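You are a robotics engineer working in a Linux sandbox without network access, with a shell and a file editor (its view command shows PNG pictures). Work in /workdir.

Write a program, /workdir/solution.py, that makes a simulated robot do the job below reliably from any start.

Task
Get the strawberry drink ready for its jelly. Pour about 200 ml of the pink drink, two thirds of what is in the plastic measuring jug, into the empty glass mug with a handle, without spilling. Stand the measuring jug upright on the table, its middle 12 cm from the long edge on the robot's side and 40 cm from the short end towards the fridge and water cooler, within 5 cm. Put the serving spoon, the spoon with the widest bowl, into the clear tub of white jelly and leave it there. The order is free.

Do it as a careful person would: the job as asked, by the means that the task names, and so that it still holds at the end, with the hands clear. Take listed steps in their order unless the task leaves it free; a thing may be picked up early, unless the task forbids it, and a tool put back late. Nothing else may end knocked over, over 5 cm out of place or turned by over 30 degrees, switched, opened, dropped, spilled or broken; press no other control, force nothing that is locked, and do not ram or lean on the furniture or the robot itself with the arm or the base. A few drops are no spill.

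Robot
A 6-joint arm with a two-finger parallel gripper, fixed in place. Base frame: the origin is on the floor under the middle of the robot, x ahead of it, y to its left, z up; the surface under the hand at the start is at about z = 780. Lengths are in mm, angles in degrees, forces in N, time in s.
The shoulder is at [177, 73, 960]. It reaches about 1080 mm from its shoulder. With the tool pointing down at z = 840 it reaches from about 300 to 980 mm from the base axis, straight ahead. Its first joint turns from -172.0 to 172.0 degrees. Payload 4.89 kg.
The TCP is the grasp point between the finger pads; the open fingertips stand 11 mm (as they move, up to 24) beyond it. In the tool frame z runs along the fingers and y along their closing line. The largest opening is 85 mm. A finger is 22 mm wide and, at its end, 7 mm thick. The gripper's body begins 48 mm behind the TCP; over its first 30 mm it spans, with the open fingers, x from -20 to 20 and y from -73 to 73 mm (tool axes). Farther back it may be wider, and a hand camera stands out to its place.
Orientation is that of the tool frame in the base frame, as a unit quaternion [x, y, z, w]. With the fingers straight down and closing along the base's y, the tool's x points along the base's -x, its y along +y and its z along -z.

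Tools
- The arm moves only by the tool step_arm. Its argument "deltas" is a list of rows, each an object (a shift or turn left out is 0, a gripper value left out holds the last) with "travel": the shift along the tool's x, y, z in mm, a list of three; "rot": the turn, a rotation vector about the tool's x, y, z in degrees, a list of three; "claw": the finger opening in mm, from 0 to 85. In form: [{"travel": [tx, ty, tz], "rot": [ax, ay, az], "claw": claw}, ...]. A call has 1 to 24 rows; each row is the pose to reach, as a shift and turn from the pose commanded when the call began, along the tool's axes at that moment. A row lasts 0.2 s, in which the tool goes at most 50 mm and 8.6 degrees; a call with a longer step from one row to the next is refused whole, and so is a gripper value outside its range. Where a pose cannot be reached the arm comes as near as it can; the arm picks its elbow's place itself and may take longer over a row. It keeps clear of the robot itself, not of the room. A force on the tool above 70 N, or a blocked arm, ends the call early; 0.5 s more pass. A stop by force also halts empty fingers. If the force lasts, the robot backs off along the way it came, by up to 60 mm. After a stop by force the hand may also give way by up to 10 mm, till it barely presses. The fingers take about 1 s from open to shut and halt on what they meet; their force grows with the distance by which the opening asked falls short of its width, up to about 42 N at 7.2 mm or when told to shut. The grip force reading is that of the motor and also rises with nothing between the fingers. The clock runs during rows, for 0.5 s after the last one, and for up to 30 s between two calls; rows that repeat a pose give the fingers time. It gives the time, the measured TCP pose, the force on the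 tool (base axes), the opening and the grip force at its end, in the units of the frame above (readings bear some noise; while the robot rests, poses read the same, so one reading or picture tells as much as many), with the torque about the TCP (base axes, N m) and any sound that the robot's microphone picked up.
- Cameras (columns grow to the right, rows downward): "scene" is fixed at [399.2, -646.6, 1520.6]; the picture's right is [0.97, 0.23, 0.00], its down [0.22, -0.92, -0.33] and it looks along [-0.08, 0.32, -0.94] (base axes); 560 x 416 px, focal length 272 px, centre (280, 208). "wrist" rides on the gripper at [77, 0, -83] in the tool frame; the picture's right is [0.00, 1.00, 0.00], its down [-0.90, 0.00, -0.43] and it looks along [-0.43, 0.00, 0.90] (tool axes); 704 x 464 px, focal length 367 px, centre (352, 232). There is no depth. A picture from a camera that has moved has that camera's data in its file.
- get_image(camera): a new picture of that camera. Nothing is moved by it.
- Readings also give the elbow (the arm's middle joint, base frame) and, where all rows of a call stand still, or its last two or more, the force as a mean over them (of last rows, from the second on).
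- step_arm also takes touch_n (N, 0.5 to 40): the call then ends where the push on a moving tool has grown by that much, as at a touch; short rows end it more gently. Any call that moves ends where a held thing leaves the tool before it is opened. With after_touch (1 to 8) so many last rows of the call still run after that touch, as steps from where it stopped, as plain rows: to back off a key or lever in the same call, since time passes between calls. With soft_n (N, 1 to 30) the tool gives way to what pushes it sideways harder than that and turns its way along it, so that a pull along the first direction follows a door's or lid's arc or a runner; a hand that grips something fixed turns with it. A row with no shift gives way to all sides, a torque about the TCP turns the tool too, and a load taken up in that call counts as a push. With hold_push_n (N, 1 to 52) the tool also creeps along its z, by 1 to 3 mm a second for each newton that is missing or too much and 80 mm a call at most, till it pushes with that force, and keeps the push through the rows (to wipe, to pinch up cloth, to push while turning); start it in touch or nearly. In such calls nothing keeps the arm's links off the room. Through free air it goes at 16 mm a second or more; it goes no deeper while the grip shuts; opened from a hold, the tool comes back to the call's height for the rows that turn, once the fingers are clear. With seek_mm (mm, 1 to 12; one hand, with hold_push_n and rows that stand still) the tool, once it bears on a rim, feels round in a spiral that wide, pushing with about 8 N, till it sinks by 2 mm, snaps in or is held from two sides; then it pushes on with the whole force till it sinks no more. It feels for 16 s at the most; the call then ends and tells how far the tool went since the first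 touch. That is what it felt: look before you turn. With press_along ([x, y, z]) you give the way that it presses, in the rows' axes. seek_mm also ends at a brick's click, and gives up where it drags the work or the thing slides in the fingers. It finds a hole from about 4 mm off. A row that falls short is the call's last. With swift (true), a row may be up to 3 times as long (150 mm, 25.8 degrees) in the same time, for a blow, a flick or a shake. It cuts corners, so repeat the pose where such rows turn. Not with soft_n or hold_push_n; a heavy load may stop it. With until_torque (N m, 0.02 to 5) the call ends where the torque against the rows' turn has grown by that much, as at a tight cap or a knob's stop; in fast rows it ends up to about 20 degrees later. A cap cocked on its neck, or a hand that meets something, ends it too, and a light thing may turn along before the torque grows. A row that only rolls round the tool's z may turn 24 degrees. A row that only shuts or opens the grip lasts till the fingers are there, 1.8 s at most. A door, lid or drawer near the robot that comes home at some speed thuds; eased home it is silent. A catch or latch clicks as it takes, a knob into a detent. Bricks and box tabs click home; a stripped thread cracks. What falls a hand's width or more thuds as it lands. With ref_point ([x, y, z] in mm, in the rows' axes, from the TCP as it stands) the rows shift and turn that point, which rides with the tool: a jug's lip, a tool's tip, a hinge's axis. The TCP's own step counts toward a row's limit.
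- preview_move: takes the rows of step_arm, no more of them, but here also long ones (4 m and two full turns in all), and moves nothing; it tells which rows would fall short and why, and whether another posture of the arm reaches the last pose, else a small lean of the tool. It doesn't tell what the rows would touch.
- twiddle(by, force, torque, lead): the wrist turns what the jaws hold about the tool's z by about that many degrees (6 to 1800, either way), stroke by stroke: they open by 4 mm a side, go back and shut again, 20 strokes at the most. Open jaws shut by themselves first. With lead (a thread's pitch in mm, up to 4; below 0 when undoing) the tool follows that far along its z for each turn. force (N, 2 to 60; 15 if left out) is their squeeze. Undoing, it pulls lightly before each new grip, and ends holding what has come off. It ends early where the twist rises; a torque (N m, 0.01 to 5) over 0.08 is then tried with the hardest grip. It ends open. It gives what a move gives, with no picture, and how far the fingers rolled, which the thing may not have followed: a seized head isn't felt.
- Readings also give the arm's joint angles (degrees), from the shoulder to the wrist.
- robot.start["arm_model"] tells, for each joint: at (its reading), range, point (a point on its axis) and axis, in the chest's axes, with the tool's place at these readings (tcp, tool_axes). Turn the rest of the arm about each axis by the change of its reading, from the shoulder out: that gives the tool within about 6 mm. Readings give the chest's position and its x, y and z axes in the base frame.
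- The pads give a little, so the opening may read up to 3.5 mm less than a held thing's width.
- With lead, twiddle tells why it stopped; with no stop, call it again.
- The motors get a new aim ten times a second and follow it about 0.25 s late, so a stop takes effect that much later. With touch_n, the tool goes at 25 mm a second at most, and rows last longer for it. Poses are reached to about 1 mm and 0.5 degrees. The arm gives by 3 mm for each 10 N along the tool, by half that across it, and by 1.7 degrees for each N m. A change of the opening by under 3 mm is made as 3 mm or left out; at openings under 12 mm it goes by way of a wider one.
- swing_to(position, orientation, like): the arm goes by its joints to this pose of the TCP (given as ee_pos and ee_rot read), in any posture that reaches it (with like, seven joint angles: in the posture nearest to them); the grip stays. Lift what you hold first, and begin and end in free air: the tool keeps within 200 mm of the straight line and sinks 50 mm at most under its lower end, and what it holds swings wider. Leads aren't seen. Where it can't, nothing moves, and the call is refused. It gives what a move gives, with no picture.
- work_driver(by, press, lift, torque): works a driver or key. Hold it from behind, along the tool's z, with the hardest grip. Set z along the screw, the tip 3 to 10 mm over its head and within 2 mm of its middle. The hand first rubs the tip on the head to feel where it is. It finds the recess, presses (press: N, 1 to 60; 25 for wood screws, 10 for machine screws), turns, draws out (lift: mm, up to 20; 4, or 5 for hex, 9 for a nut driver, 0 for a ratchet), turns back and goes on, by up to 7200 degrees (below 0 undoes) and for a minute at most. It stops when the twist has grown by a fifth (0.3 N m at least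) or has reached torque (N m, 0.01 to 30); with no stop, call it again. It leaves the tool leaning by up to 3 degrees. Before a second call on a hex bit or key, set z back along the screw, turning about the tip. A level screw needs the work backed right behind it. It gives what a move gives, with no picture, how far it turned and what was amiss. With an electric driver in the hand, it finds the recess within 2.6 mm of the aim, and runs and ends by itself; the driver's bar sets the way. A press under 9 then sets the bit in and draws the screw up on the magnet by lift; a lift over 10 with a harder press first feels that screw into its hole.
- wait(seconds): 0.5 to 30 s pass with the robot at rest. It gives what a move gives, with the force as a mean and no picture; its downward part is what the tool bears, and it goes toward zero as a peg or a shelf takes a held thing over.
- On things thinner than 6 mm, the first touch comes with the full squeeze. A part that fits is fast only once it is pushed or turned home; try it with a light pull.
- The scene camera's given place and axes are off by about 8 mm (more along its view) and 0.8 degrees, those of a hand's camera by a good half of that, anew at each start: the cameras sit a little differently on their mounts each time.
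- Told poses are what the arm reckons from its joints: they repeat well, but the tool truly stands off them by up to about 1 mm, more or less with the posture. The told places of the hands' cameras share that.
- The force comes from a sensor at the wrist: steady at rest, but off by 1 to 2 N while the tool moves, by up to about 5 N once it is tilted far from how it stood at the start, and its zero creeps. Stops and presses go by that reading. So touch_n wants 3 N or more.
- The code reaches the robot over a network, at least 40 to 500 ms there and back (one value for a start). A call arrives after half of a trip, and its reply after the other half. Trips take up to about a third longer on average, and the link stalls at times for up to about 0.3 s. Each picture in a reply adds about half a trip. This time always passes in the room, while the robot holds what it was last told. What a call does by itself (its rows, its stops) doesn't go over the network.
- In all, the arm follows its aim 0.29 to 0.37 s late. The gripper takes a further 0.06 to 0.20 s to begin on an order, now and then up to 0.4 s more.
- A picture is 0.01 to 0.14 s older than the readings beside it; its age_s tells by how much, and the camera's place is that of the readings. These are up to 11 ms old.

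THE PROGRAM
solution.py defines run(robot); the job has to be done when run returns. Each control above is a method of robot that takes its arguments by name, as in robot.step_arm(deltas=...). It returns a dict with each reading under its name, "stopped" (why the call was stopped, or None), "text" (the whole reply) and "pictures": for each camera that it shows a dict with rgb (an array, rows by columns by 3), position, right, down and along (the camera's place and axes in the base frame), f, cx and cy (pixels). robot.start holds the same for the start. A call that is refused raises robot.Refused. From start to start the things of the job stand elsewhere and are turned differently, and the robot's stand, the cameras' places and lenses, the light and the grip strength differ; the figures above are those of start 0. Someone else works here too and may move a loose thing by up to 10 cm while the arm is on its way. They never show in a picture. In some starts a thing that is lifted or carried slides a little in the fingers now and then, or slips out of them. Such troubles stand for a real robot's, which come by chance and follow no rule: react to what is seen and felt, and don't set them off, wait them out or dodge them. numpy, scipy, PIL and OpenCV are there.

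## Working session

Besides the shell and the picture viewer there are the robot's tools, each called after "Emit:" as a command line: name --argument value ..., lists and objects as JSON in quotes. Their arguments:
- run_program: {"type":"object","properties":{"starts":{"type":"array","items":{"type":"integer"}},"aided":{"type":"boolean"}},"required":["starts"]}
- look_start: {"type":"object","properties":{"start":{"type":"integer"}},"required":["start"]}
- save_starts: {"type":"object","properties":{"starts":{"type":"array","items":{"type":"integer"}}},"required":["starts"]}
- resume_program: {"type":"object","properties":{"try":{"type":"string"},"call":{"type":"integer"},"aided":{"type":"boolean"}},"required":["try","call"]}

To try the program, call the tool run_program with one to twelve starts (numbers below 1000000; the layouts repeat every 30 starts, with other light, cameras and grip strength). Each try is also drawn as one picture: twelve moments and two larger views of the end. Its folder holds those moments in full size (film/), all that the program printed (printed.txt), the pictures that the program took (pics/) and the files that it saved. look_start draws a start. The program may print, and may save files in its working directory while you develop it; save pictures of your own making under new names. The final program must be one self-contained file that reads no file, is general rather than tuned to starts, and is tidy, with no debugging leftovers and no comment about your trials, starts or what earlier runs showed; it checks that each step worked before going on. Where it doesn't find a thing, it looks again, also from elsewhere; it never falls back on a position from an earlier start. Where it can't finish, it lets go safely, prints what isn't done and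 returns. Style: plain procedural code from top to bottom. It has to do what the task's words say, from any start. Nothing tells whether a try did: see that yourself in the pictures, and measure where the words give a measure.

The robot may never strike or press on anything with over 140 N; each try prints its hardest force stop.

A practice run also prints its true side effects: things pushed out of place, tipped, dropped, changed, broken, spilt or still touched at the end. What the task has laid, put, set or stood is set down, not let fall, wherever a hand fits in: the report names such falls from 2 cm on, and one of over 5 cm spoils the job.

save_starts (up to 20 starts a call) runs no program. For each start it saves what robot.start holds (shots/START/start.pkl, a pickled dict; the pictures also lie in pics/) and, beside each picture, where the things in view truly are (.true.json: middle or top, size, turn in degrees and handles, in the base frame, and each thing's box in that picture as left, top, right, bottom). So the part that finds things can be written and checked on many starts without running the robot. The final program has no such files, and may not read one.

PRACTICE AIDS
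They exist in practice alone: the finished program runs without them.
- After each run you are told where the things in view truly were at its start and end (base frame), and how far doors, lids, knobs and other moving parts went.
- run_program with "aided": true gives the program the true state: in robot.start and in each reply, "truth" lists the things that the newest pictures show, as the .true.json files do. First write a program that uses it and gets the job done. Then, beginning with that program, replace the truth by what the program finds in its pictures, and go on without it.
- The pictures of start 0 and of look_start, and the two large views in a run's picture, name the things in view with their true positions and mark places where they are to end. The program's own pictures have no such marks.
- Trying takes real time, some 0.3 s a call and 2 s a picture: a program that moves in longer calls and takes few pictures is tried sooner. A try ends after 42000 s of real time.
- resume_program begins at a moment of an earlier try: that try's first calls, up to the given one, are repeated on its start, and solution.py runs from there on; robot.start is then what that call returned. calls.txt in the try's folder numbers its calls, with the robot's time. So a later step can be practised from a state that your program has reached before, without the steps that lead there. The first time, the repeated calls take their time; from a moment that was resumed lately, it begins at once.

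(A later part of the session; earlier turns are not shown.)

View /workdir/view/a.png

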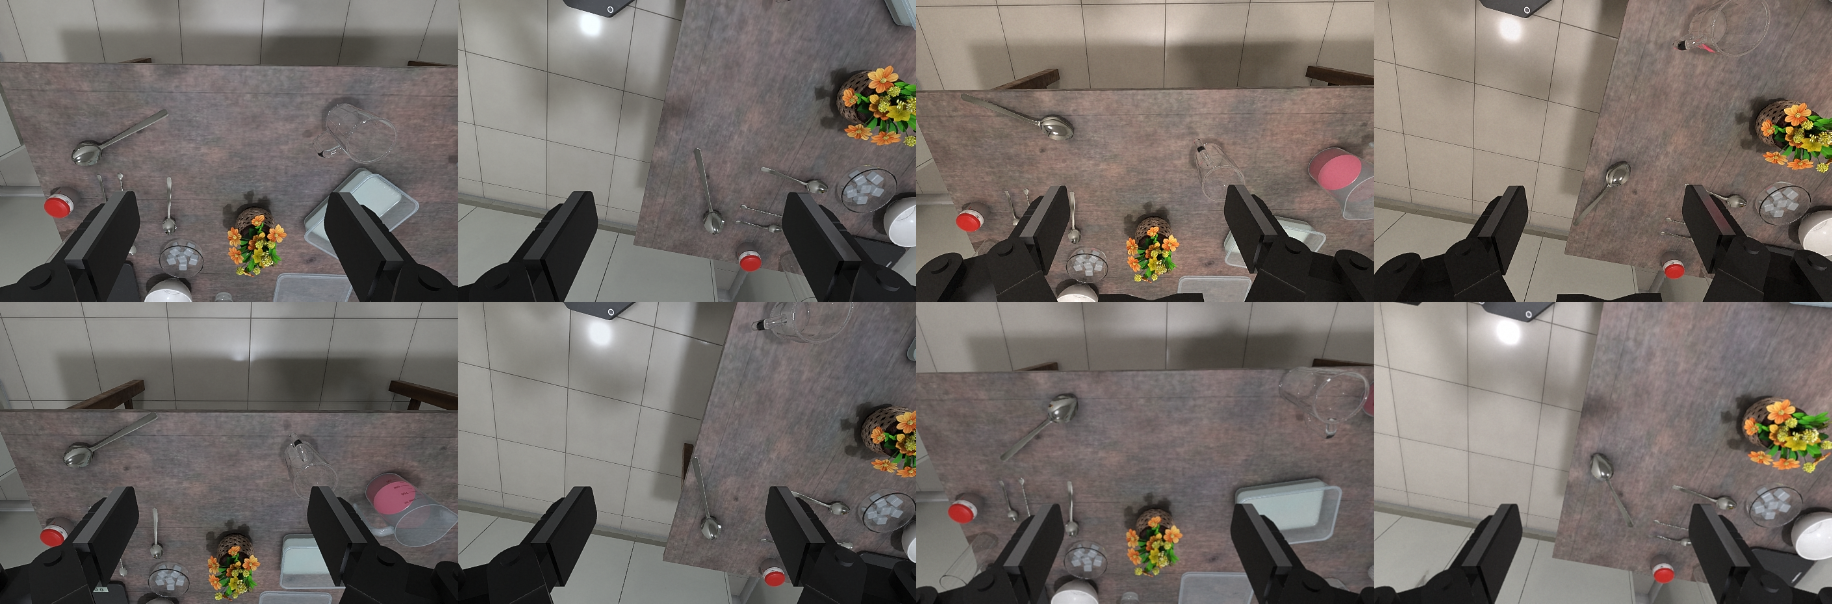

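```bash
cd /workdir && wc solution.py && sed -n 1,420p solution.py
```

```text
 1020  5735 44179 solution.py
"""Put the serving spoon into the jelly, pour the drink into the mug and stand the jug at its place.

Everything is found in the hand camera's pictures by its outline. A place is (x, y, yaw) on the
table, a pose is (position, rotation matrix) of the tool. Units are mm, degrees and ml.
"""
import itertools

import cv2
import numpy as np
from scipy.fft import fft2, ifft2
from scipy.optimize import least_squares, minimize
from scipy.spatial import KDTree
from scipy.spatial.transform import Rotation

UP = np.array([0., 0., 1.])
DOWNWARD = np.diag([1., -1., -1.])
TABLE = 780.
FREE_HEIGHT = TABLE + 250

# The arm: where its first two axes meet, its links and its joint ranges.
PIVOT = np.array([60., 0., 960.])
UPPER_ARM, FOREARM, WRIST_SIDE, WRIST_OUT, HAND = 425., 392., 134., 100., 242.
JOINT_LOW = np.array([-170, -95, 2, -66, -170, -175])
JOINT_HIGH = np.array([170, 112, 164, 273, 170, 175])

# The hand: its camera, what hides parts of the picture, and the corner of a shut finger.
CAMERA_AT, CAMERA_ALONG = np.array([77., 0., -83.]), np.array([-.43, 0., .903])
FINGER_IN_PICTURE = np.array([(-150, 464), (0, 400), (90, 370), (180, 280), (255, 275), (255, 360), (225, 464)])
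SPOON_IN_PICTURE = np.array([(235, 0), (490, 0), (470, 130), (400, 235), (380, 300), (340, 300), (320, 235),
                             (250, 130)])
FINGERTIP = np.array([11., 12., 24.])
# Balls (x, y, z, radius) that cover the half open hand and its camera.
HAND_BALLS = np.array([(0, 22, 0, 12), (0, -22, 0, 12), (0, 32, -30, 15), (0, -32, -30, 15), (0, 48, -70, 22),
                       (0, -48, -70, 22), (0, 0, -130, 45), (77, 0, -95, 35)])

# The jug, in its own frame (x towards the handle), and the tool's pose in it for the two holds.
# From above the fingers take the handle whichever way it points; that serves to shift the jug just off the table.
# From the side one finger passes through the handle, which then cannot slip out; that serves to carry and pour.
FROM_ABOVE = np.array([72.5, 0., 102.]), Rotation.from_euler('y', 15, degrees=True).as_matrix() @ DOWNWARD
FROM_SIDE = np.array([98.5, 0., 109.]), np.array([[0., 1., 0.], [0., 0., 1.], [1., 0., 0.]])
JUG_LIP = np.array([-70., 0., 145.])
JUG_FLOOR = 3.
JUG_CARRY = 180.
MUG_HEIGHT = 132.

# The pour: a tilt at which nothing runs yet, the extra tilt that keeps it running, and the drink's creep up the wall.
SAFE_TILT = 48
FLOW_LEAD = 2.7
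MENISCUS = 2.3

# The spoon, in its own frame (x towards the bowl), and how it leans from the jelly onto the tub's rim.
SPOON_NECK = 16.
SPOON_BALLS = np.array([(-125, 0, 5, 10), (-85, 0, 8, 10), (-45, 0, 11, 10), (93, 0, 10, 30)])
SPOON_BOWL = np.array([93., 0., 0.])
SPOON_SLOPE = 12.5
BOWL_IN_TUB = np.array([55., 0., 20.])

# The job.
POUR_ML, POUR_SHARE, POUR_TOLERANCE = 200., 2 / 3, 30.
FROM_LONG_EDGE, FROM_SHORT_END, PLACE_TOLERANCE = 120., 400., 50.

state = {}


class Halt(Exception):
    """A step did not go as it should."""


# ---------------------------------------------------------------- geometry

def yawed(degrees):
    return Rotation.from_euler('z', degrees, degrees=True).as_matrix()


def pitched(degrees):
    return Rotation.from_euler('y', degrees, degrees=True).as_matrix()


def heading(degrees):
    return yawed(degrees)[:, 0]


def bearing(point):
    """The direction in which the robot sees a point."""
    return np.degrees(np.arctan2(point[1] - PIVOT[1], point[0] - PIVOT[0]))


def foot(place):
    return np.array([place[0], place[1], TABLE])


def distance(a, b):
    return float(np.hypot(a[0] - b[0], a[1] - b[1]))


def wrapped(degrees):
    return (degrees + 180) % 360 - 180


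def joints(position, rotation):
    """The six joint angles for a pose; None where it is out of reach.

    The elbow is up, and for a nearly level tool the wrist is turned over, which keeps it off the table.
    """
    tool = rotation[:, 2]
    flip = 1 if tool[2] < -.6 else -1
    wrist = position - HAND * tool - PIVOT
    radius = np.hypot(wrist[0], wrist[1])
    if radius <= WRIST_SIDE:
        return None
    first = np.arctan2(wrist[1], wrist[0]) - np.arcsin(WRIST_SIDE / radius)
    ahead, side = yawed(np.degrees(first)).T[:2]
    pitch = np.arctan2(-flip * tool @ ahead, -flip * tool[2])
    out = ahead * np.cos(pitch) - UP * np.sin(pitch)
    far, high = (wrist - WRIST_OUT * out) @ ahead, (wrist - WRIST_OUT * out)[2]
    bend = (far ** 2 + high ** 2 - UPPER_ARM ** 2 - FOREARM ** 2) / (2 * UPPER_ARM * FOREARM)
    if abs(bend) > 1:
        return None
    elbow = np.arccos(bend)
    shoulder = np.arctan2(far, high) - np.arctan2(FOREARM * np.sin(elbow), UPPER_ARM + FOREARM * bend)
    roll = np.arctan2(rotation[:, 0] @ np.cross(out, tool), -rotation[:, 0] @ out)
    return np.degrees([first, shoulder, elbow, shoulder + elbow - pitch, flip * np.arccos(tool @ side), roll])


def leeway(*poses):
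    """How many degrees the joints stay off their limits at these poses; below 0 if one is out of reach."""
    angles = [joints(*pose) for pose in poses]
    if any(q is None for q in angles):
        return -1.
    return min(min(*(q - JOINT_LOW), *(JOINT_HIGH - q), abs(q[4]) - 10) for q in angles)


def backed(pose, by):
    return pose[0] - by * pose[1][:, 2], pose[1]


def raised(pose, by):
    return pose[0] + by * UP, pose[1]


def leaned(pose, wanted=12):
    """The pose, leaning away from the robot by as little as it takes to reach it with ease."""
    outward = yawed(bearing(pose[0]))
    for lean in range(0, 36, 3):
        rotation = outward @ pitched(-lean) @ outward.T @ pose[1]
        angles = joints(pose[0], rotation)
        if angles is not None and angles[2] > JOINT_LOW[2] + wanted:
            break
    return pose[0], rotation


def within_reach(pose):
    """The pose, drawn in towards the robot as far as it takes to keep the elbow bent."""
    for pull in range(0, 150, 2):
        nearer = pose[0] - pull * heading(bearing(pose[0])), pose[1]
        angles = joints(*nearer)
        if angles is not None and angles[2] > JOINT_LOW[2] + 10:
            return nearer
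    return pose


# ---------------------------------------------------------------- moving

def tool_pose():
    return np.array(state['reply']['ee_pos'], float), Rotation.from_quat(state['reply']['ee_rot']).as_matrix()


def opening():
    return state['reply']['gripper_width']


def rows_to(poses):
    position, rotation = tool_pose()
    return [{'travel': (rotation.T @ (p - position)).tolist(),
             'rot': Rotation.from_matrix(rotation.T @ r).as_rotvec(degrees=True).tolist()} for p, r in poses]


def is_at(pose):
    row = rows_to([pose])[0]
    return np.linalg.norm(row['travel']) < 8 and np.linalg.norm(row['rot']) < 4


def follow(robot, poses, **options):
    """Go through poses, one to a row. Tells whether a touch that was asked for ended the move."""
    for first in range(0, len(poses), 24):
        leg = poses[first:first + 24]
        state['reply'] = robot.step_arm(deltas=rows_to(leg), **options)
        stopped = state['reply']['stopped']
        if stopped and 'as much as was asked' in stopped:
            return True
        if stopped and 'left the tool' in stopped:
            grip(robot, 0)
            if opening() < 3:
                state['held'] = None
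        if stopped:
            raise Halt(stopped)
        if state['held'] and not is_at(leg[-1]):
            raise Halt('the arm fell short of a pose')
    return False


def glide(robot, pose, step=45., turn=8., about=np.zeros(3)):
    """Go to a pose, easing in and out, with a point of the tool on a straight line.

    The turn goes the way round that the last joint allows.
    """
    then = joints(*within_reach(pose))
    if then is None:
        raise Halt('a pose is out of reach')
    if then[4] * state['reply']['joint angles'][5] < 0:
        turn_wrist_over(robot)
    now = state['reply']['joint angles']
    position, rotation = tool_pose()
    between = pose[1] @ rotation.T
    spin = np.degrees(np.arctan2(between[1, 0] - between[0, 1], between[0, 0] + between[1, 1]))
    spin += 360 * round(((then[0] - now[0]) - (then[5] - now[6]) - spin) / 360)
    tilt = Rotation.from_matrix(yawed(-spin) @ between).as_rotvec()
    start, end = position + rotation @ about, pose[0] + pose[1] @ about
    rows = 1.35 * max(np.linalg.norm(end - start) / step, np.hypot(spin, np.degrees(np.linalg.norm(tilt))) / turn)
    legs = int(rows / 24) + 1
    ramp = np.linspace(0, 1, int(rows / legs) + 2)[1:]
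    ramp = ramp - np.sin(2 * np.pi * ramp) / (6 * np.pi)
    for leg in range(legs):
        shares = (leg + ramp) / legs
        turns = [yawed(s * spin) @ Rotation.from_rotvec(s * tilt).as_matrix() @ rotation for s in shares]
        follow(robot, [within_reach((start + s * (end - start) - r @ about, r)) for s, r in zip(shares, turns)])


def turn_wrist_over(robot):
    """Change between the postures for a downward and a level tool, high in free air."""
    position = foot(PIVOT + 560 * heading(-30)) + 420 * UP
    poses = [(position, yawed(150) @ DOWNWARD), (position, yawed(-120) @ FROM_SIDE[1])]
    if state['reply']['joint angles'][5] < 0:
        poses.reverse()
    rise(robot)
    glide(robot, poses[0])
    state['reply'] = robot.swing_to(position=position.tolist(),
                                    orientation=Rotation.from_matrix(poses[1][1]).as_quat().tolist(),
                                    like=np.insert(joints(*poses[1]), 2, 0).tolist())
    if state['reply']['stopped']:
        raise Halt(state['reply']['stopped'])


def rise(robot, step=30.):
    pose = tool_pose()
    if pose[0][2] < FREE_HEIGHT - 3:
        glide(robot, leaned(raised(pose, FREE_HEIGHT - pose[0][2])), step)


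def grip(robot, width):
    state['reply'] = robot.step_arm(deltas=[{'claw': width}])


def take(robot, pose):
    """Go the last stretch to a grasp gently and shut the fingers, halting if they meet something on the way."""
    start = tool_pose()[0]
    shares = np.linspace(0, 1, int(np.linalg.norm(pose[0] - start) / 5) + 2)[1:]
    follow(robot, [(start + s * (pose[0] - start), pose[1]) for s in shares], touch_n=6)
    if is_at(pose):
        grip(robot, 0)
    if not is_at(pose):
        raise Halt('the hand met something beside its grasp')


def check_hold(name, least, most):
    if not least < opening() < most:
        raise Halt(f'the fingers do not hold the {name}')


def lower_to_touch(robot, height, force):
    """Go down till what is held bears on something. Tells whether it did above that tool height."""
    pose = tool_pose()
    depth = pose[0][2] - height
    return follow(robot, [raised(pose, -d) for d in np.linspace(0, depth, int(abs(depth) / 3) + 2)[1:]], touch_n=force)


# ---------------------------------------------------------------- pictures

def project(view, points):
    rays = points - view['position']
    depth = np.maximum(rays @ view['along'], 1e-3)
    return np.stack([view['cx'] - .5 + view['f'] * (rays @ view['right']) / depth,
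                     view['cy'] - .5 + view['f'] * (rays @ view['down']) / depth], -1)


def onto_table(view, pixels):
    rays = view['along'] + ((pixels[:, :1] - view['cx'] + .5) * view['right']
                            + (pixels[:, 1:] - view['cy'] + .5) * view['down']) / view['f']
    return view['position'] + rays * (TABLE - view['position'][2]) / rays[:, 2:]


def sample(image, pixels):
    where = pixels.astype(np.float32).reshape(-1, pixels.shape[-2], 2)
    return cv2.remap(image, where, None, cv2.INTER_LINEAR).reshape(pixels.shape[:-1] + image.shape[2:])


def grid(centre, half, step, height):
    steps = np.arange(-half, half, step)
    x, y = np.meshgrid(centre[0] + steps, centre[1] + steps)
    return np.dstack([x, y, np.full_like(x, height)])


def corrected(view, error):
    """The view with the camera shifted and turned on its mount."""
    axes = Rotation.from_matrix(np.column_stack([view['right'], view['down'], view['along']])).as_matrix()
    right, down, along = (axes @ Rotation.from_rotvec(error[3:], degrees=True).as_matrix()).T
    return dict(view, position=view['position'] + axes @ error[:3], right=right, down=down, along=along)


def prepared(picture, width):
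    """A picture with its edges (direction as a double angle, and strength) and what the fingers leave free."""
    view = {key: np.array(picture[key], float) for key in ('position', 'right', 'down', 'along', 'f', 'cx', 'cy')}
    free = np.ones(picture['rgb'].shape[:2], np.float32)
    finger = FINGER_IN_PICTURE + [int(1.4 * (85 - width)), 0]
    for corners in (finger, finger * [-1, 1] + [free.shape[1] + 6, 0]):
        cv2.fillPoly(free, [corners], 0)
    if width < 16 and view['along'][2] < -.6:
        cv2.fillPoly(free, [SPOON_IN_PICTURE], 0)
    light = cv2.GaussianBlur(np.log(picture['rgb'].astype(np.float32) + 20), (0, 0), .7)
    gy, gx = np.gradient(light, axis=(0, 1))
    tensor = cv2.GaussianBlur(np.dstack([(gy * gy - gx * gx).sum(2), (-2 * gx * gy).sum(2),
                                         (gx * gx + gy * gy).sum(2)]), (0, 0), 1.)
    edges = tensor[..., :2] / (tensor[..., 2:] + 3 * np.median(tensor[..., 2][free > 0]) + 1e-9)
    return dict(view, light=light, free=free, edges=edges.astype(np.float32))


def snap(robot):
    picture = robot.get_image(camera='wrist')['pictures']['wrist']
    return corrected(prepared(picture, opening()), state['mount'])


def look(robot, target, far, roll):
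    """Take a picture of a point from above, from that far, with the hand rolled by so much and past what it holds."""
    aside = np.array([0, -.58 * np.sign(roll) * bool(state['held']), 0])
    for lean in range(0, 41, 5):
        rotation = yawed(bearing(target)) @ pitched(-lean) @ yawed(180 + roll) @ DOWNWARD
        pose = target - rotation @ (CAMERA_AT + far * (CAMERA_ALONG + aside)), rotation
        if leeway(pose) > 15:
            break
    rise(robot)
    glide(robot, pose)
    return snap(robot)


def grain_matches(views, step=1.5, half=14, reach=12):
    """Pairs of pixels in two views that show the same patch of the table's grain."""
    plane = grid(np.mean([view['position'] for view in views], 0), 650, step, TABLE)
    grains, usable = [], []
    for view in views:
        pixels = project(view, plane)
        flat = sample(view['light'].mean(2), pixels)
        grains.append(cv2.GaussianBlur(flat, (0, 0), .8) - cv2.GaussianBlur(flat, (0, 0), 4))
        rays = view['position'] - plane
        steep = (sample(view['free'], pixels) > .99) & (rays[..., 2] > .5 * np.linalg.norm(rays, axis=2))
        usable.append(cv2.erode(steep.astype(np.uint8), np.ones((2 * (half + reach) + 1,) * 2), borderValue=0))
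    matches = []
    for i, j in itertools.combinations(range(len(views)), 2):
        for row, col in 24 * np.argwhere((usable[i] & usable[j])[::24, ::24]):
            patch, around = (grains[k][row - h:row + h + 1, col - h:col + h + 1]
                             for k, h in ((i, half), (j, half + reach)))
            fit = cv2.matchTemplate(around, patch, cv2.TM_CCOEFF_NORMED)
            _, best, _, (u, v) = cv2.minMaxLoc(fit)
            if patch.std() > .05 or best < .7 or not 0 < min(u, v) <= max(u, v) < 2 * reach:
                continue
            fine = [(a - c) / (2 * (a - 2 * b + c) - 1e-9) for a, b, c in (fit[v, u - 1:u + 2], fit[v - 1:v + 2, u])]
            shift = step * np.array([u + fine[0] - reach, v + fine[1] - reach, 0])
            matches.append([i, j, *project(views[i], plane[row, col]), *project(views[j], plane[row, col] + shift)])
    return np.array(matches)


def mount_error(views):
    """How the camera sits off its told pose: the shift and turn with which the views agree on the table."""
    matches = grain_matches(views)
    if len(matches) < 30:
        return np.zeros(6)

    def misfit(error):
        gaps = np.zeros((len(matches), 3))
        for k, view in enumerate(views):
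            view = corrected(view, error)
            first, second = matches[:, 0] == k, matches[:, 1] == k
            gaps[first] += onto_table(view, matches[first, 2:4])
            gaps[second] -= onto_table(view, matches[second, 4:6])
        return gaps[:, :2].ravel()

    return least_squares(misfit, np.zeros(6), loss='cauchy').x


# ---------------------------------------------------------------- outlines

def arc(x, y, z, radius_x, radius_y, first, last):
    return [(x + radius_x * np.cos(a), y + radius_y * np.sin(a), z) for a in np.radians(np.linspace(first, last, 60))]


def tub_contour(z, radius):
    return ([(100 + radius, 0, z)] + arc(100, 64, z, radius, radius, 0, 90)
            + arc(-100, 64, z, radius, radius, 90, 180) + [(-100 - radius, 0, z)])


def outline(*lines, sides=(1, -1)):
    """Points every 3 mm along some lines and along their mirror images in y, with their directions."""
    points, ways = [], []
    for line in map(np.array, lines):
        run_up = np.r_[0, np.cumsum(np.linalg.norm(np.diff(line, axis=0), axis=1))]
        marks = np.linspace(0, run_up[-1], int(run_up[-1] / 3) + 2)
        even = np.column_stack([np.interp(marks, run_up, line[:, k]) for k in range(3)])
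        for side in sides:
            points.append((even[1:] + even[:-1]) / 2 * [1, side, 1])
            ways.append(np.diff(even, axis=0) / marks[1] * [1, side, 1])
    return np.vstack(points), np.vstack(ways)


def jug_radius(height):
    return 49.6 + .055 * height


# A shape is a list of outlines that all have to show. A thing has one shape for each way it may lie.
JUG = [outline(arc(0, 0, 144, 58.8, 58.8, 0, 135) + [(-55, 22.5, 144), (-67, 8.5, 144), (-70, 0, 144)],
               [(62, 10.5, 135), (86, 10.5, 135), (62, 10.5, 135)], [(96, 10.5, 120), (96, 10.5, 40)])]
MOUTH = [outline(arc(0, 0, MUG_HEIGHT, 42.8, 42.8, first, first + 60), sides=[1]) for first in range(0, 360, 60)]
```

```bash
cd /workdir && sed -n 420,900p solution.py
```

```text
MOUTH = [outline(arc(0, 0, MUG_HEIGHT, 42.8, 42.8, first, first + 60), sides=[1]) for first in range(0, 360, 60)]
MUG = MOUTH + 2 * [outline(arc(0, 0, 0, 38, 38, 0, 180))]
TUB = [outline(tub_contour(60, 24.5)), outline(tub_contour(19, 12.5))]
SPOON = [*(outline(arc(93, 0, 20, 40.5, 28.5, 0, 170), sides=[side]) for side in (1, -1)),
         outline([(50, 4.5, 20), (35, 4.5, 21), (0, 4.5, 16), (-50, 6, 11)]),
         outline([(-50, 6, 11), (-125, 8.5, 3), (-133, 0, 2)])]
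UPTURNED_SPOON = [(points @ DOWNWARD + 20 * UP, ways @ DOWNWARD) for points, ways in SPOON]
SHAPES = {'jug': [JUG], 'mug': [MUG], 'mouth': [MOUTH], 'tub': [TUB], 'spoon': [SPOON, UPTURNED_SPOON]}

# The turn after which a thing looks the same, the match that counts as seen, and a close look's height and distance.
SYMMETRY = {'mug': 1, 'mouth': 1, 'tub': 180}
SURE = {'jug': .45, 'mug': .28, 'mouth': .53, 'tub': .68, 'spoon': .52}
CLOSE_UP = {'jug': (100, 320), 'mug': (100, 300), 'tub': (30, 430), 'spoon': (0, 380)}

# The jug's inside, as cells of 2 mm.
JUG_INSIDE = np.mgrid[-59:60:2, -59:60:2, JUG_FLOOR + 1:145:2].reshape(3, -1).T
JUG_INSIDE = JUG_INSIDE[np.hypot(JUG_INSIDE[:, 0], JUG_INSIDE[:, 1]) < jug_radius(JUG_INSIDE[:, 2])]
CELL_ML = .008


def response(view, points, ways):
    """How well the picture's edges run along these directions at these points, and which points it shows."""
    pixels = project(view, points)
    steps = project(view, points + ways) - pixels
    angle = 2 * np.arctan2(steps[..., 1], steps[..., 0])
    edges, free = sample(view['edges'], pixels), sample(view['free'], pixels)
    return free * (edges[..., 0] * np.cos(angle) + edges[..., 1] * np.sin(angle)), free


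def support(views, points, ways):
    """The mean response along lines (the last axis of points), over the views that show them."""
    strength, seen = np.sum([np.mean(response(view, points, ways), axis=-1) for view in views], axis=0)
    return strength / np.maximum(seen, .8 * min(len(views), 2.5))


def match(views, shape, place):
    turn = yawed(place[2]).T
    parts = [max(support(views, points @ turn + foot(place), ways @ turn), 1e-3) for points, ways in shape]
    return np.prod(parts) ** (1 / len(parts))


def refine(views, shape, place):
    corners = place + np.vstack([np.zeros(3), np.diag([2, 2, 3])])
    fit = minimize(lambda p: -match(views, shape, p), place, method='Nelder-Mead',
                   options={'initial_simplex': corners, 'xatol': .1, 'fatol': 1e-3})
    return -fit.fun, fit.x


def peaks(views, shape, yaws, centre, radius, count, step=2.5):
    """The places near a centre at which a shape correlates best with the views' edges."""
    spectra = []
    for points, _ in shape:
        plane = grid(centre, 40 * np.ceil(radius / 40 + 5), step, TABLE + np.median(points[:, 2]))
        field, seen = 0, 0
        for view in views:
            straight, free = response(view, plane, heading(0))
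            field, seen = field + np.dstack([straight, response(view, plane, heading(45))[0]]), seen + free
        field = cv2.GaussianBlur(field / np.maximum(seen, .8 * min(len(views), 2.5))[..., None], (0, 0), .8)
        spectra.append(fft2((field @ [1, 1j]).astype(np.complex64)))
    best, best_yaw = np.zeros(plane.shape[:2]), np.zeros(plane.shape[:2])
    for yaw in yaws:
        score = 1
        for (points, ways), spectrum in zip(shape, spectra):
            cells = np.round(points @ yawed(yaw).T / step).astype(int)
            template = np.zeros_like(spectrum)
            np.add.at(template, (cells[:, 1], cells[:, 0]), (ways @ yawed(yaw).T @ [1, 1j, 0]) ** 2 / len(cells))
            score = score * np.maximum(ifft2(spectrum * fft2(template).conj()).real, 0)
        best_yaw[score > best] = yaw
        best = np.maximum(best, score)
    best[np.linalg.norm(plane[..., :2] - centre[:2], axis=2) > radius] = -1
    places = []
    while len(places) < count and best.max() > 0:
        peak = np.unravel_index(best.argmax(), best.shape)
        places.append(np.r_[plane[peak][:2], best_yaw[peak]])
        best[np.linalg.norm(plane - plane[peak], axis=2) < 20] = -1
    return places


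def candidates(views, name, centre, radius, count=4):
    """Where a thing may be within a radius of a place, as (score, place), the best first."""
    yaws = range(0, SYMMETRY.get(name, 360), 4)
    fits = [refine(views, shape, place) for shape in SHAPES[name]
            for place in [centre] + peaks(views, shape, yaws, centre, radius, count)]
    found = []
    for score, place in sorted(fits, key=lambda fit: -fit[0]):
        if distance(place, centre) < radius + 5 and all(distance(place, other) > 30 for _, other in found):
            found.append((score, place))
    return found


def seen_near(views, name, centre, radius):
    """The thing's place, if the views show it within a radius of where it is thought to be.

    A single view from close by shows only a part of it, so less is asked of that.
    """
    found = candidates(views, name, centre, radius)
    return found[0][1] if found and found[0][0] > SURE[name] * (1 if len(views) > 1 else .8) else None


def ring(place, height, radius, first=0, last=360):
    return foot(place) + np.array(arc(0, 0, height, radius, radius, first, last)) @ yawed(place[2]).T


def redness(view, points, less_green=1.):
    return sample(view['light'], project(view, points)) @ [1, -less_green, 0]


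# ---------------------------------------------------------------- finding

def survey(robot, roll):
    """Look over the table along an arc, calibrate the camera on its grain and keep the views."""
    stations = [(5 - 16 * k, roll * (-1) ** k) for k in range(7)]
    if bearing(tool_pose()[0]) < -43:
        stations.reverse()
    views = [look(robot, foot(PIVOT + 700 * heading(way)), 600, turn) for way, turn in stations]
    for _ in range(2):
        error = mount_error(views)
        state['mount'] = state['mount'] + error
        views = [corrected(view, error) for view in views]
    state['survey'] = views


def table_corner(views):
    """The corner between the table's near edge and its left end, which is the fridge's end.

    Gives the corner, the direction along the table and the direction across it; or None.
    """
    middle = np.mean([bearing(view['position']) for view in views])
    offsets, best = np.arange(250, 700, 2.), (0, 0, 0)
    for way in middle + np.arange(-25, 25, .5):
        across, along = heading(way), heading(way - 90)
        lines = foot(PIVOT) + offsets[:, None, None] * across + np.linspace(-500, 500, 40)[:, None] * along
        score = support(views, lines, along)
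        best = max(best, (score.max(), way, offsets[score.argmax()]))
    across, along = heading(best[1]), heading(best[1] - 90)
    corners = foot(PIVOT) + best[2] * across + np.arange(-1200, -300, 2.)[:, None] * along
    out = np.linspace(10, 200, 30)[:, None]
    end = support(views, corners[:, None] + out * across, across)
    edge = support(views, corners[:, None] + out * along, along)
    score = np.minimum(end, edge)
    return (corners[(end * score).argmax()], along, across) if min(best[0], score.max()) > .25 else None


def jug_goal(robot):
    """Where the jug's middle is to end, with the direction along the table."""
    for roll in (40, -55, None):
        found = table_corner(state['survey'])
        if found is not None:
            corner, along, across = found
            spot = corner + FROM_SHORT_END * along + FROM_LONG_EDGE * across
            return np.r_[spot[:2], np.degrees(np.arctan2(along[1], along[0]))]
        if roll is not None:
            survey(robot, roll)
    raise LookupError("the table's corner was not found")


def flowers(views):
    """Points that fill the room taken by tall, colourful things."""
    plane = np.array([grid(PIVOT + 600 * heading(-45), 600, 10, TABLE + height) for height in (110, 140)])
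    votes, seen = 0, 0
    for view in views:
        hue = view['light'][..., :2] - view['light'][..., 2:]
        vivid = np.float32(np.linalg.norm(hue - np.median(hue, (0, 1)), axis=2) > .7)
        vivid = cv2.morphologyEx(vivid, cv2.MORPH_CLOSE, np.ones((15, 15)))
        pixels = project(view, plane)
        free = sample(view['free'], pixels)
        votes, seen = votes + free * sample(vivid, pixels), seen + free
    spots = plane[0][(votes > np.maximum(.7 * seen, 1.5)).any(0)]
    return np.vstack([spots + height * UP for height in range(-90, 61, 15)])


def obstacles():
    """The flowers, the tub's rim and the mug, whichever way its handle points."""
    mug, tub = state['mug'], state['tub']
    return KDTree(np.vstack([state['flowers'], foot(tub) + TUB[0][0] @ yawed(tub[2]).T,
                             ring(mug, MUG_HEIGHT, 45), ring(mug, 110, 90), ring(mug, 60, 90)]))


def crowding(around, balls, pose, way):
    """How far balls at a pose come within 20 mm of the things around, summed along a way out."""
    centres = pose[0] + balls[:, :3] @ pose[1].T + np.arange(0, 170, 40)[:, None, None] * way
    return np.maximum(balls[:, 3] + 20 - around.query(centres)[0], 0).sum()


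def close_up(robot, name, guess):
    """Look at a place from two sides. Gives the thing's place if it is there or near by."""
    height, far = CLOSE_UP[name]
    for _ in range(2):
        side = 1 if state['reply']['joint angles'][-1] < 0 else -1
        views = [look(robot, foot(guess) + height * UP, far, roll * side) for roll in (40, -40)]
        state['close-up'] = views
        place = seen_near(views, name, guess, 140)
        if place is None or distance(place, guess) < 50:
            break
        guess = place
    return place


def find(robot, name):
    """A thing's place now: where it was last seen, or where a survey shows it, checked from close by."""
    place = close_up(robot, name, state[name]) if name in state else None
    for roll in (40, -55) if name in state else (None, 40, -55):
        if place is not None:
            break
        if roll is not None:
            survey(robot, roll)
        middle = np.r_[(PIVOT + 600 * heading(-45))[:2], 0]
        for score, guess in candidates(state['survey'], name, middle, 600, 6)[:3]:
            if place is None and score > .5 * SURE[name]:
                place = close_up(robot, name, guess)
    if place is None:
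        raise LookupError(f'the {name} was not found')
    state[name] = place
    return place


def high_over(grasp):
    return leaned(backed(grasp, (FREE_HEIGHT - grasp[0][2]) / -grasp[1][2, 2]))


def come_before(robot, grasp):
    if not is_at(backed(grasp, 100)):
        rise(robot)
        glide(robot, high_over(grasp))
        glide(robot, backed(grasp, 100), 30)
    return grasp


def aim(robot, name, place, grasp_for):
    """Bring the open hand before a thing and look at it once more from there. Gives the grasp."""
    for _ in range(3):
        come_before(robot, grasp_for(place))
        now = seen_near([snap(robot)], name, place, 130)
        if now is None:
            break
        state[name] = now
        if distance(now, place) < 6 and abs(wrapped(now[2] - place[2])) < 5:
            between = np.r_[(now[:2] + place[:2]) / 2, now[2] + wrapped(place[2] - now[2]) / 2]
            return come_before(robot, grasp_for(between))
        place = now
    raise Halt(f'the {name} is not where it was')


def withdraw(robot, width):
    grip(robot, width)
    state['held'] = None
    glide(robot, backed(tool_pose(), 90), 20)
    rise(robot)
    grip(robot, 85)


# ---------------------------------------------------------------- the spoon

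def spoon_grasp(place):
    """Fingers across the spoon's neck; shifted along it and leaning where tall things stand close by."""
    around, spoon, options = obstacles(), (foot(place), yawed(place[2])), []
    for flip, (shift, lean), roll in itertools.product((0, 180), ((0, 0), (20, 0), (35, 15)), (0, 10, -10)):
        neck = foot(place) + shift * heading(place[2] + flip) + SPOON_NECK * UP
        rotation = Rotation.from_euler('ZXY', [place[2] + flip, roll, lean], degrees=True).as_matrix() @ DOWNWARD
        rotation = leaned((neck + 10 * UP, rotation))[1]
        pose = backed((neck, rotation), (2 + np.abs(rotation[2]) @ FINGERTIP - SPOON_NECK) / -rotation[2, 2])
        if leeway(pose, backed(pose, 100)) > 3:
            way = -rotation[:, 2]
            tight = crowding(around, HAND_BALLS, pose, way) + crowding(around, SPOON_BALLS, spoon, way) / 3
            options.append((20 * tight + 3 * (shift + lean + abs(roll)) + abs(joints(*pose)[5]) / 3, pose))
    if not options:
        raise LookupError('the spoon is out of reach')
    return min(options, key=lambda option: option[0])[1]


def spoon_drop(tub, in_hand):
    """The pose that lays the bowl on the jelly and the handle on the rim of a short side."""
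    around, options = obstacles(), []
    for yaw in (tub[2], tub[2] + 180):
        nearer = -20 * (heading(yaw + 90) @ heading(bearing(tub))) * heading(yaw + 90)
        bowl, slope = foot(tub) + yawed(yaw) @ BOWL_IN_TUB + nearer, yawed(yaw) @ pitched(SPOON_SLOPE)
        spoon = bowl - slope @ SPOON_BOWL, slope
        position, rotation = spoon[0] + slope @ in_hand[0], slope @ in_hand[1]
        pose = position, leaned((position + 40 * UP, rotation))[1]
        if leeway(pose, raised(pose, 40)) > 3:
            lean = np.degrees(Rotation.from_matrix(pose[1] @ rotation.T).magnitude())
            tight = crowding(around, HAND_BALLS, pose, UP) + crowding(around, SPOON_BALLS, spoon, UP)
            options.append((tight / 4 + lean + abs(joints(*pose)[5]) / 30, pose))
    if not options:
        raise LookupError('the tub is out of reach')
    return min(options, key=lambda option: option[0])[1]


def spoon_is_in_tub(robot):
    """Whether something of a spoon's size breaks the even white of the jelly."""
    tub = find(robot, 'tub')
    jelly = foot(tub) + grid([0, 0], 96, 1.5, BOWL_IN_TUB[2])[24:-24] @ yawed(tub[2]).T
    areas = []
    for view in state['close-up']:
        pixels = project(view, jelly)
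        grey = np.exp(sample(view['light'], pixels)).mean(2).clip(1, 255).astype(np.uint8)
        marks = np.abs(np.log(grey / cv2.medianBlur(grey, 31))) * (sample(view['free'], pixels) > .99) > .25
        areas.append(marks.sum() * 1.5 ** 2)
    return np.mean(areas) > 700


def carry_spoon_to_tub(robot, in_hand):
    """Carry the spoon crosswise, so that the camera sees the tub beside it. Gives the pose for laying it in."""
    way = foot(state['tub']) - foot(tool_pose()[0])
    yaw = np.degrees(np.arctan2(way[1], way[0]))
    short_of_tub = np.r_[(foot(state['tub']) - 210 * heading(yaw))[:2], FREE_HEIGHT + 10]
    poses = [leaned((short_of_tub + 40 * heading(yaw + side), yawed(yaw + side) @ DOWNWARD)) for side in (90, -90)]
    glide(robot, max(poses, key=lambda pose: -pose[1][:, 0] @ heading(bearing(pose[0]))))
    tub = seen_near([snap(robot)], 'tub', state['tub'], 130)
    state['tub'] = find(robot, 'tub') if tub is None else tub
    drop = spoon_drop(state['tub'], in_hand)
    glide(robot, leaned(raised(drop, 170)))
    glide(robot, raised(drop, 25), 25)
    return drop


def put_spoon_in_tub(robot):
    if spoon_is_in_tub(robot):
        return True
    find(robot, 'spoon')
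    grip(robot, 45)
    grasp = aim(robot, 'spoon', state['spoon'], spoon_grasp)
    take(robot, grasp)
    check_hold('spoon', 5, 14)
    state['held'] = (grasp, 45)
    back = yawed(-state['spoon'][2])
    try:
        glide(robot, high_over(grasp), 30)
        drop = carry_spoon_to_tub(robot, (back @ (grasp[0] - foot(state['spoon'])), back @ grasp[1]))
    finally:
        if not state['held']:
            state['spoon'] = np.r_[tool_pose()[0][:2], 0]
    lower_to_touch(robot, drop[0][2] - 8, 3)
    withdraw(robot, 32)
    return spoon_is_in_tub(robot)


# ---------------------------------------------------------------- the jug

def jug_pose(hold, origin, yaw, tilt=0.):
    """The tool's pose for a jug whose foot is at origin."""
    jug = yawed(yaw) @ pitched(-tilt)
    return origin + jug @ hold[0], jug @ hold[1]


def top_grasp(place):
    """The hold from above; a little askew where the last joint cannot turn that far."""
    for skew in (0, 2, -2, 4, -4, 6, -6, 8, -8):
        yaw = place[2] + skew
        pose = jug_pose(FROM_ABOVE, foot(place) + 90 * (heading(place[2]) - heading(yaw)), yaw)
        if leeway(pose, backed(pose, 150)) > .7:
            return pose
    raise LookupError('the jug is out of reach')


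def set_down(robot, pose, width):
    """Lower what is held from above a pose till the table bears it, and let go."""
    if tool_pose()[0][2] > pose[0][2] + 45:
        glide(robot, (np.r_[pose[0][:2], tool_pose()[0][2]], pose[1]), 30, 7)
        glide(robot, raised(pose, 30), 15)
    for _ in range(2):
        if not lower_to_touch(robot, pose[0][2] - 4, 4) or tool_pose()[0][2] < pose[0][2] + 3:
            break
    withdraw(robot, width)


def shift_jug(robot, spot):
    """Move the jug to a spot a finger's width above the table, and turn it where it is farther from the mug."""
    grasp = aim(robot, 'jug', state['jug'], top_grasp)
    grip(robot, 50)
    take(robot, grasp)
    check_hold('jug', 15, 26)
    state['held'] = (None, 50)
    jug, goal = state['jug'], top_grasp(spot)
    axis = -FROM_ABOVE[1].T @ FROM_ABOVE[0]
    glide(robot, raised(grasp, 12), 6)
    if distance(jug, state['mug']) < distance(spot, state['mug']):
        midway = goal[0] + (goal[1] - grasp[1]) @ axis, grasp[1]
    else:
        midway = grasp[0] + (grasp[1] - goal[1]) @ axis, goal[1]
    state['jug'] = spot
    if leeway(midway) > .5:
        glide(robot, raised(midway, 12), 20, 7, axis)
    glide(robot, raised(goal, 12), 20, 7, axis)
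    set_down(robot, goal, 50)


def serving_spot():
    """Where the jug stands for the hold from the side: at its goal, or along the edge till the hand clears the mug."""
    goal = state['goal']
    yaw = goal[2] - 15
    for shift in range(0, 200, 10):
        spot = foot(goal) - 8 * heading(yaw) - shift * heading(goal[2])
        along, across = (foot(state['mug']) - spot) @ yawed(yaw)[:, :2]
        if np.hypot(along - FROM_SIDE[0][0], max(across - 30, 0)) > 165:
            break
    return np.r_[spot[:2], yaw]


def jug_is_ready(off, askew):
    spot = serving_spot()
    return distance(state['jug'], spot) < off and abs(wrapped(state['jug'][2] - spot[2])) < askew


def look_from_side(robot):
    """Look at the standing jug across the table's edge. Notes its place and gives its content."""
    jug = state['jug']
    rotation = yawed(jug[2]) @ FROM_SIDE[1] @ pitched(-20)
    rise(robot)
    glide(robot, (foot(jug) - 130 * heading(jug[2] + 90) + 20 * heading(jug[2]) + 215 * UP, rotation))
    view = snap(robot)
    place = seen_near([view], 'jug', jug, 130)
    if place is None:
        raise Halt('the jug is not where it was')
    state['jug'] = place
    return gauge(view, place)


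def gauge(view, place):
    """How much the standing jug holds, from the height at which the pink ends on its far wall."""
    def contrast(height):
        inside, outside = (redness(view, ring(place, height, jug_radius(height) + off, 60, 120), .3) for off in (-2, 2))
        return np.mean(inside - outside)

    level = max(np.arange(6, 100, .25), key=contrast) - MENISCUS
    heights = np.linspace(JUG_FLOOR, level, 20)
    return np.mean(np.pi * jug_radius(heights) ** 2) * (level - JUG_FLOOR) / 1000


def hook_jug(robot):
    """Pass a finger through the handle from the side and lift the jug."""
    grasp = jug_pose(FROM_SIDE, foot(state['jug']), state['jug'][2])
    grip(robot, 25)
    for gap in (100, 60):
        glide(robot, backed(grasp, gap), 25)
        if seen_near([snap(robot)], 'jug', state['jug'], 6) is None:
            raise Halt('the jug is not where it was')
    take(robot, grasp)
    check_hold('jug', 7, 16)
    state['held'] = (grasp, 25)
    glide(robot, raised(grasp, 25), 6)
    check_hold('jug', 7, 18)
    glide(robot, raised(grasp, JUG_CARRY), 15)


def pouring_pose(mug, yaw, tilt):
    """The lip over the mug's mouth, as low as the jug's wall and the mug's handle let it be."""
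    above_rim = np.interp(tilt, [0, 30, 52, 64, 80], [JUG_CARRY + 13, 118, 44, 23, 20])
    lip = foot(mug) + 8 * heading(yaw) + (MUG_HEIGHT + above_rim) * UP
    return jug_pose(FROM_SIDE, lip - yawed(yaw) @ pitched(-tilt) @ JUG_LIP, yaw, tilt)


def way_to_mug(mug, yaw):
    """The pose from which the camera sees the mug beside the held jug, and the next one, over the mug."""
    return [jug_pose(FROM_SIDE, foot(mug) + yawed(way) @ offset + JUG_CARRY * UP, way)
            for way, offset in ((bearing(mug) - 105, [-280, -220, 0]), (yaw, [-130, -20, 0]))]


def pouring_yaw(robot, mug):
    """The handle's direction for the pour: the middle one of those in which the arm reaches every pose."""
    yaws = []
    for yaw in bearing(mug) - np.arange(90, 141, 5):
        poses = way_to_mug(mug, yaw) + [pouring_pose(mug, yaw, tilt) for tilt in range(0, 81, 8)]
        if leeway(*poses) > 3 and 'fall short' not in robot.preview_move(deltas=rows_to(poses))['text']:
            yaws.append(yaw)
    if not yaws:
        raise LookupError('the mug is out of reach')
    return yaws[len(yaws) // 2]


def tilt_that_keeps(content):
    tilts = np.arange(80, 45, -1)
    kept = [CELL_ML * np.count_nonzero((JUG_INSIDE - JUG_LIP) @ pitched(-tilt)[2] < 0) for tilt in tilts]
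    return np.interp(content, kept, tilts)


def pour(robot, yaw, content, keep):
    """Carry the jug to the mug and tilt it, in one go, as far as leaves that much in it."""
    mug = state['mug']
    beside, over = way_to_mug(mug, yaw)
    glide(robot, beside, 30, 7)
```

```bash
cd /workdir && sed -n 900,1020p solution.py; cat dev/t_far.py; ls; ls dev
```

```text
    glide(robot, beside, 30, 7)
    if seen_near([snap(robot)], 'mouth', mug, 10) is None:
        raise Halt('the mug is not where it was')
    glide(robot, over, 30, 7)
    glide(robot, pouring_pose(mug, yaw, 0), 30)
    state['tilted'] = (mug, yaw)
    follow(robot, [pouring_pose(mug, yaw, tilt) for tilt in SAFE_TILT * np.sin(np.linspace(0, np.pi / 2, 19)[1:]) ** 2])
    check_hold('jug', 7, 18)
    # A handle that sits deeper in the pads lets the jug lean further by itself.
    lean = np.interp(opening(), [9.6, 10.8], [1, -1])
    brim, top = max(tilt_that_keeps(content) - 3, SAFE_TILT), tilt_that_keeps(keep) + FLOW_LEAD - lean
    tilts = np.r_[np.arange(SAFE_TILT, brim, 2.), np.arange(brim, top, 1.), np.full(10, top)]
    follow(robot, [pouring_pose(mug, yaw, tilt) for tilt in tilts])
    follow(robot, [pouring_pose(mug, yaw, tilt) for tilt in np.r_[np.arange(top, SAFE_TILT, -2.5), SAFE_TILT]])
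    set_upright(robot)
    glide(robot, over, 30)


def set_upright(robot):
    mug, yaw = state.pop('tilted')
    now = np.degrees(np.arccos(min(tool_pose()[1][2, 0], 1)))
    tilts = now * np.cos(np.linspace(0, np.pi / 2, 21)[1:]) ** 2
    follow(robot, [pouring_pose(mug, yaw, tilt) for tilt in tilts])


def drink_is_in_mug(robot):
    view = look(robot, foot(state['mug']) + 60 * UP, 330, 0)
    inside, around = (np.median(redness(view, ring(state['mug'], *size))) for size in ((45, 20), (0, 110)))
    return inside > around + .15


def serve_drink(robot):
    """Bring the jug to where the hand can take it from the side, pour, and stand it there again."""
    find(robot, 'jug')
    if not jug_is_ready(25, 12):
        shift_jug(robot, serving_spot())
        find(robot, 'jug')
    find(robot, 'mug')
    if not jug_is_ready(35, 20):
        return False
    content = look_from_side(robot)
    keep = state.setdefault('keep', content - (POUR_ML + POUR_SHARE * content) / 2)
    if content > keep + POUR_TOLERANCE:
        yaw = pouring_yaw(robot, state['mug'])
        hook_jug(robot)
        pour(robot, yaw, content, keep - state['shortfall'])
        set_down(robot, *state['held'])
        content = look_from_side(robot)
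        state['shortfall'] = min(content - keep, POUR_TOLERANCE)
    return content < keep + POUR_TOLERANCE


def stand_jug(robot):
    """Bring the jug to its goal, or as near to it as the mug lets it stand."""
    goal = state['goal']
    jug = find(robot, 'jug')
    if distance(foot(jug) + 8 * heading(jug[2]), goal) < PLACE_TOLERANCE / 2:
        return True
    away = foot(goal) - foot(find(robot, 'mug'))
    spot = foot(goal) + np.clip(165 / np.linalg.norm(away) - 1, 0, 1) * away
    shift_jug(robot, np.r_[(spot - 8 * heading(goal[2] - 90))[:2], goal[2] - 90])
    jug = find(robot, 'jug')
    return distance(foot(jug) + 8 * heading(jug[2]), goal) < PLACE_TOLERANCE - 10


# ---------------------------------------------------------------- the job

def let_go_safely(robot):
    """Stand what is still held on the table, and take the hand out of the way."""
    if 'tilted' in state:
        set_upright(robot)
    if state['held'] is None:
        withdraw(robot, min(opening() + 25, 50))
    else:
        pose, width = state['held']
        if pose is None:
            pose = np.r_[tool_pose()[0][:2], TABLE + FROM_ABOVE[0][2]], tool_pose()[1]
        set_down(robot, pose, width)


def persist(robot, step, tries=4):
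    """Do a step till it has checked out, letting go safely after each mishap."""
    for _ in range(tries):
        try:
            if step(robot):
                return True
        except (Halt, LookupError, robot.Refused) as trouble:
            print(f'{step.__name__}: {trouble}')
            for _ in range(3):
                try:
                    let_go_safely(robot)
                    break
                except (Halt, LookupError, robot.Refused) as further:
                    print(f'while letting go: {further}')
            if isinstance(trouble, LookupError):
                break
    return False


def get_bearings(robot):
    survey(robot, -30)
    state['goal'] = jug_goal(robot)
    state['flowers'] = flowers(state['survey'])
    find(robot, 'mug')
    return True


def run(robot):
    state.clear()
    state.update(reply=robot.start, mount=np.zeros(6), held=None, shortfall=0.)
    if not persist(robot, get_bearings):
        print('Not done: nothing was moved, since the table or the mug was not made out.')
        return
    if not persist(robot, put_spoon_in_tub, 12):
        print('Not done: the serving spoon was not seen in the tub.')
    if not persist(robot, serve_drink, 5):
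        print('Not done: the jug still holds more than it should.')
    if not persist(robot, stand_jug):
        print('Not done: the jug was not seen at its place.')
    if not persist(robot, drink_is_in_mug, 2):
        print('Not done: the drink was not seen in the mug.')
import sys,time;sys.path.insert(0,'/workdir/dev')
from mugds import *
ims=[]
for s,t in ((21,(32,-835)),(24,(-36,-820)),(28,(16,-853)),(29,(10,-815))):
    d=f'/workdir/runs/056_start{s}';P=pics(d)
    if not os.path.exists(d+'/m.npy'):
        V=[load(p,np.zeros(6)) for p in P[:7]];m=np.zeros(6)
        for _ in range(2):
            e=S.mount_error(V);m=m+e;V=[S.corrected(v,e) for v in V]
        np.save(d+'/m.npy',m)
    V=[load(p,np.load(d+'/m.npy')) for p in P[:7]]
    middle=np.r_[(S.PIVOT+600*S.heading(-45))[:2],0]
    for r in (600,800):
        t0=time.time();f=S.candidates(V,'spoon',middle,r,6)[:4]
        print(s,r,[(round(a,2),p.round().tolist()) for a,p in f],round(time.time()-t0,1))
    seen=[round(float(S.sample(v['free'],S.project(v,S.ring(np.r_[t,0],10,100))).mean()),1) for v in V];print('  seen',seen,S.table_corner(V)[0].round())
    o=np.argsort([S.bearing(v['position']) for v in V])
    ims+= [cv2.resize(V[k]['rgb'][...,::-1],None,fx=.65,fy=.65) for k in o[:2]]
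cv2.imwrite('/workdir/view/a.png',np.vstack([np.hstack(ims[:4]),np.hstack(ims[4:])]))
dev
pics
runs
shots
solution.py
start0
view
__pycache__
cal.py
ds.py
evalper.py
ex.py
exp_dump.py
exp_fl.py
exp_pour.py
exp_prev.py
exp_side.py
exp_spoon.py
exp_weigh.py
hull.py
kin.py
margins.py
mont.py
mugds.py
mugvar.py
mugvar2.py
mugvar3.py
mugvar4.py
mugvar5.py
per.py
pourplan.py
queue.json
reach_side.py
side.py
solution_v1.py
solution_v2.py
solution_v3.py
solution_v4.py
solution_v5.py
solution_v6.py
solution_v7.py
summ.py
t_far.py
t_grasp.py
vis.py
```

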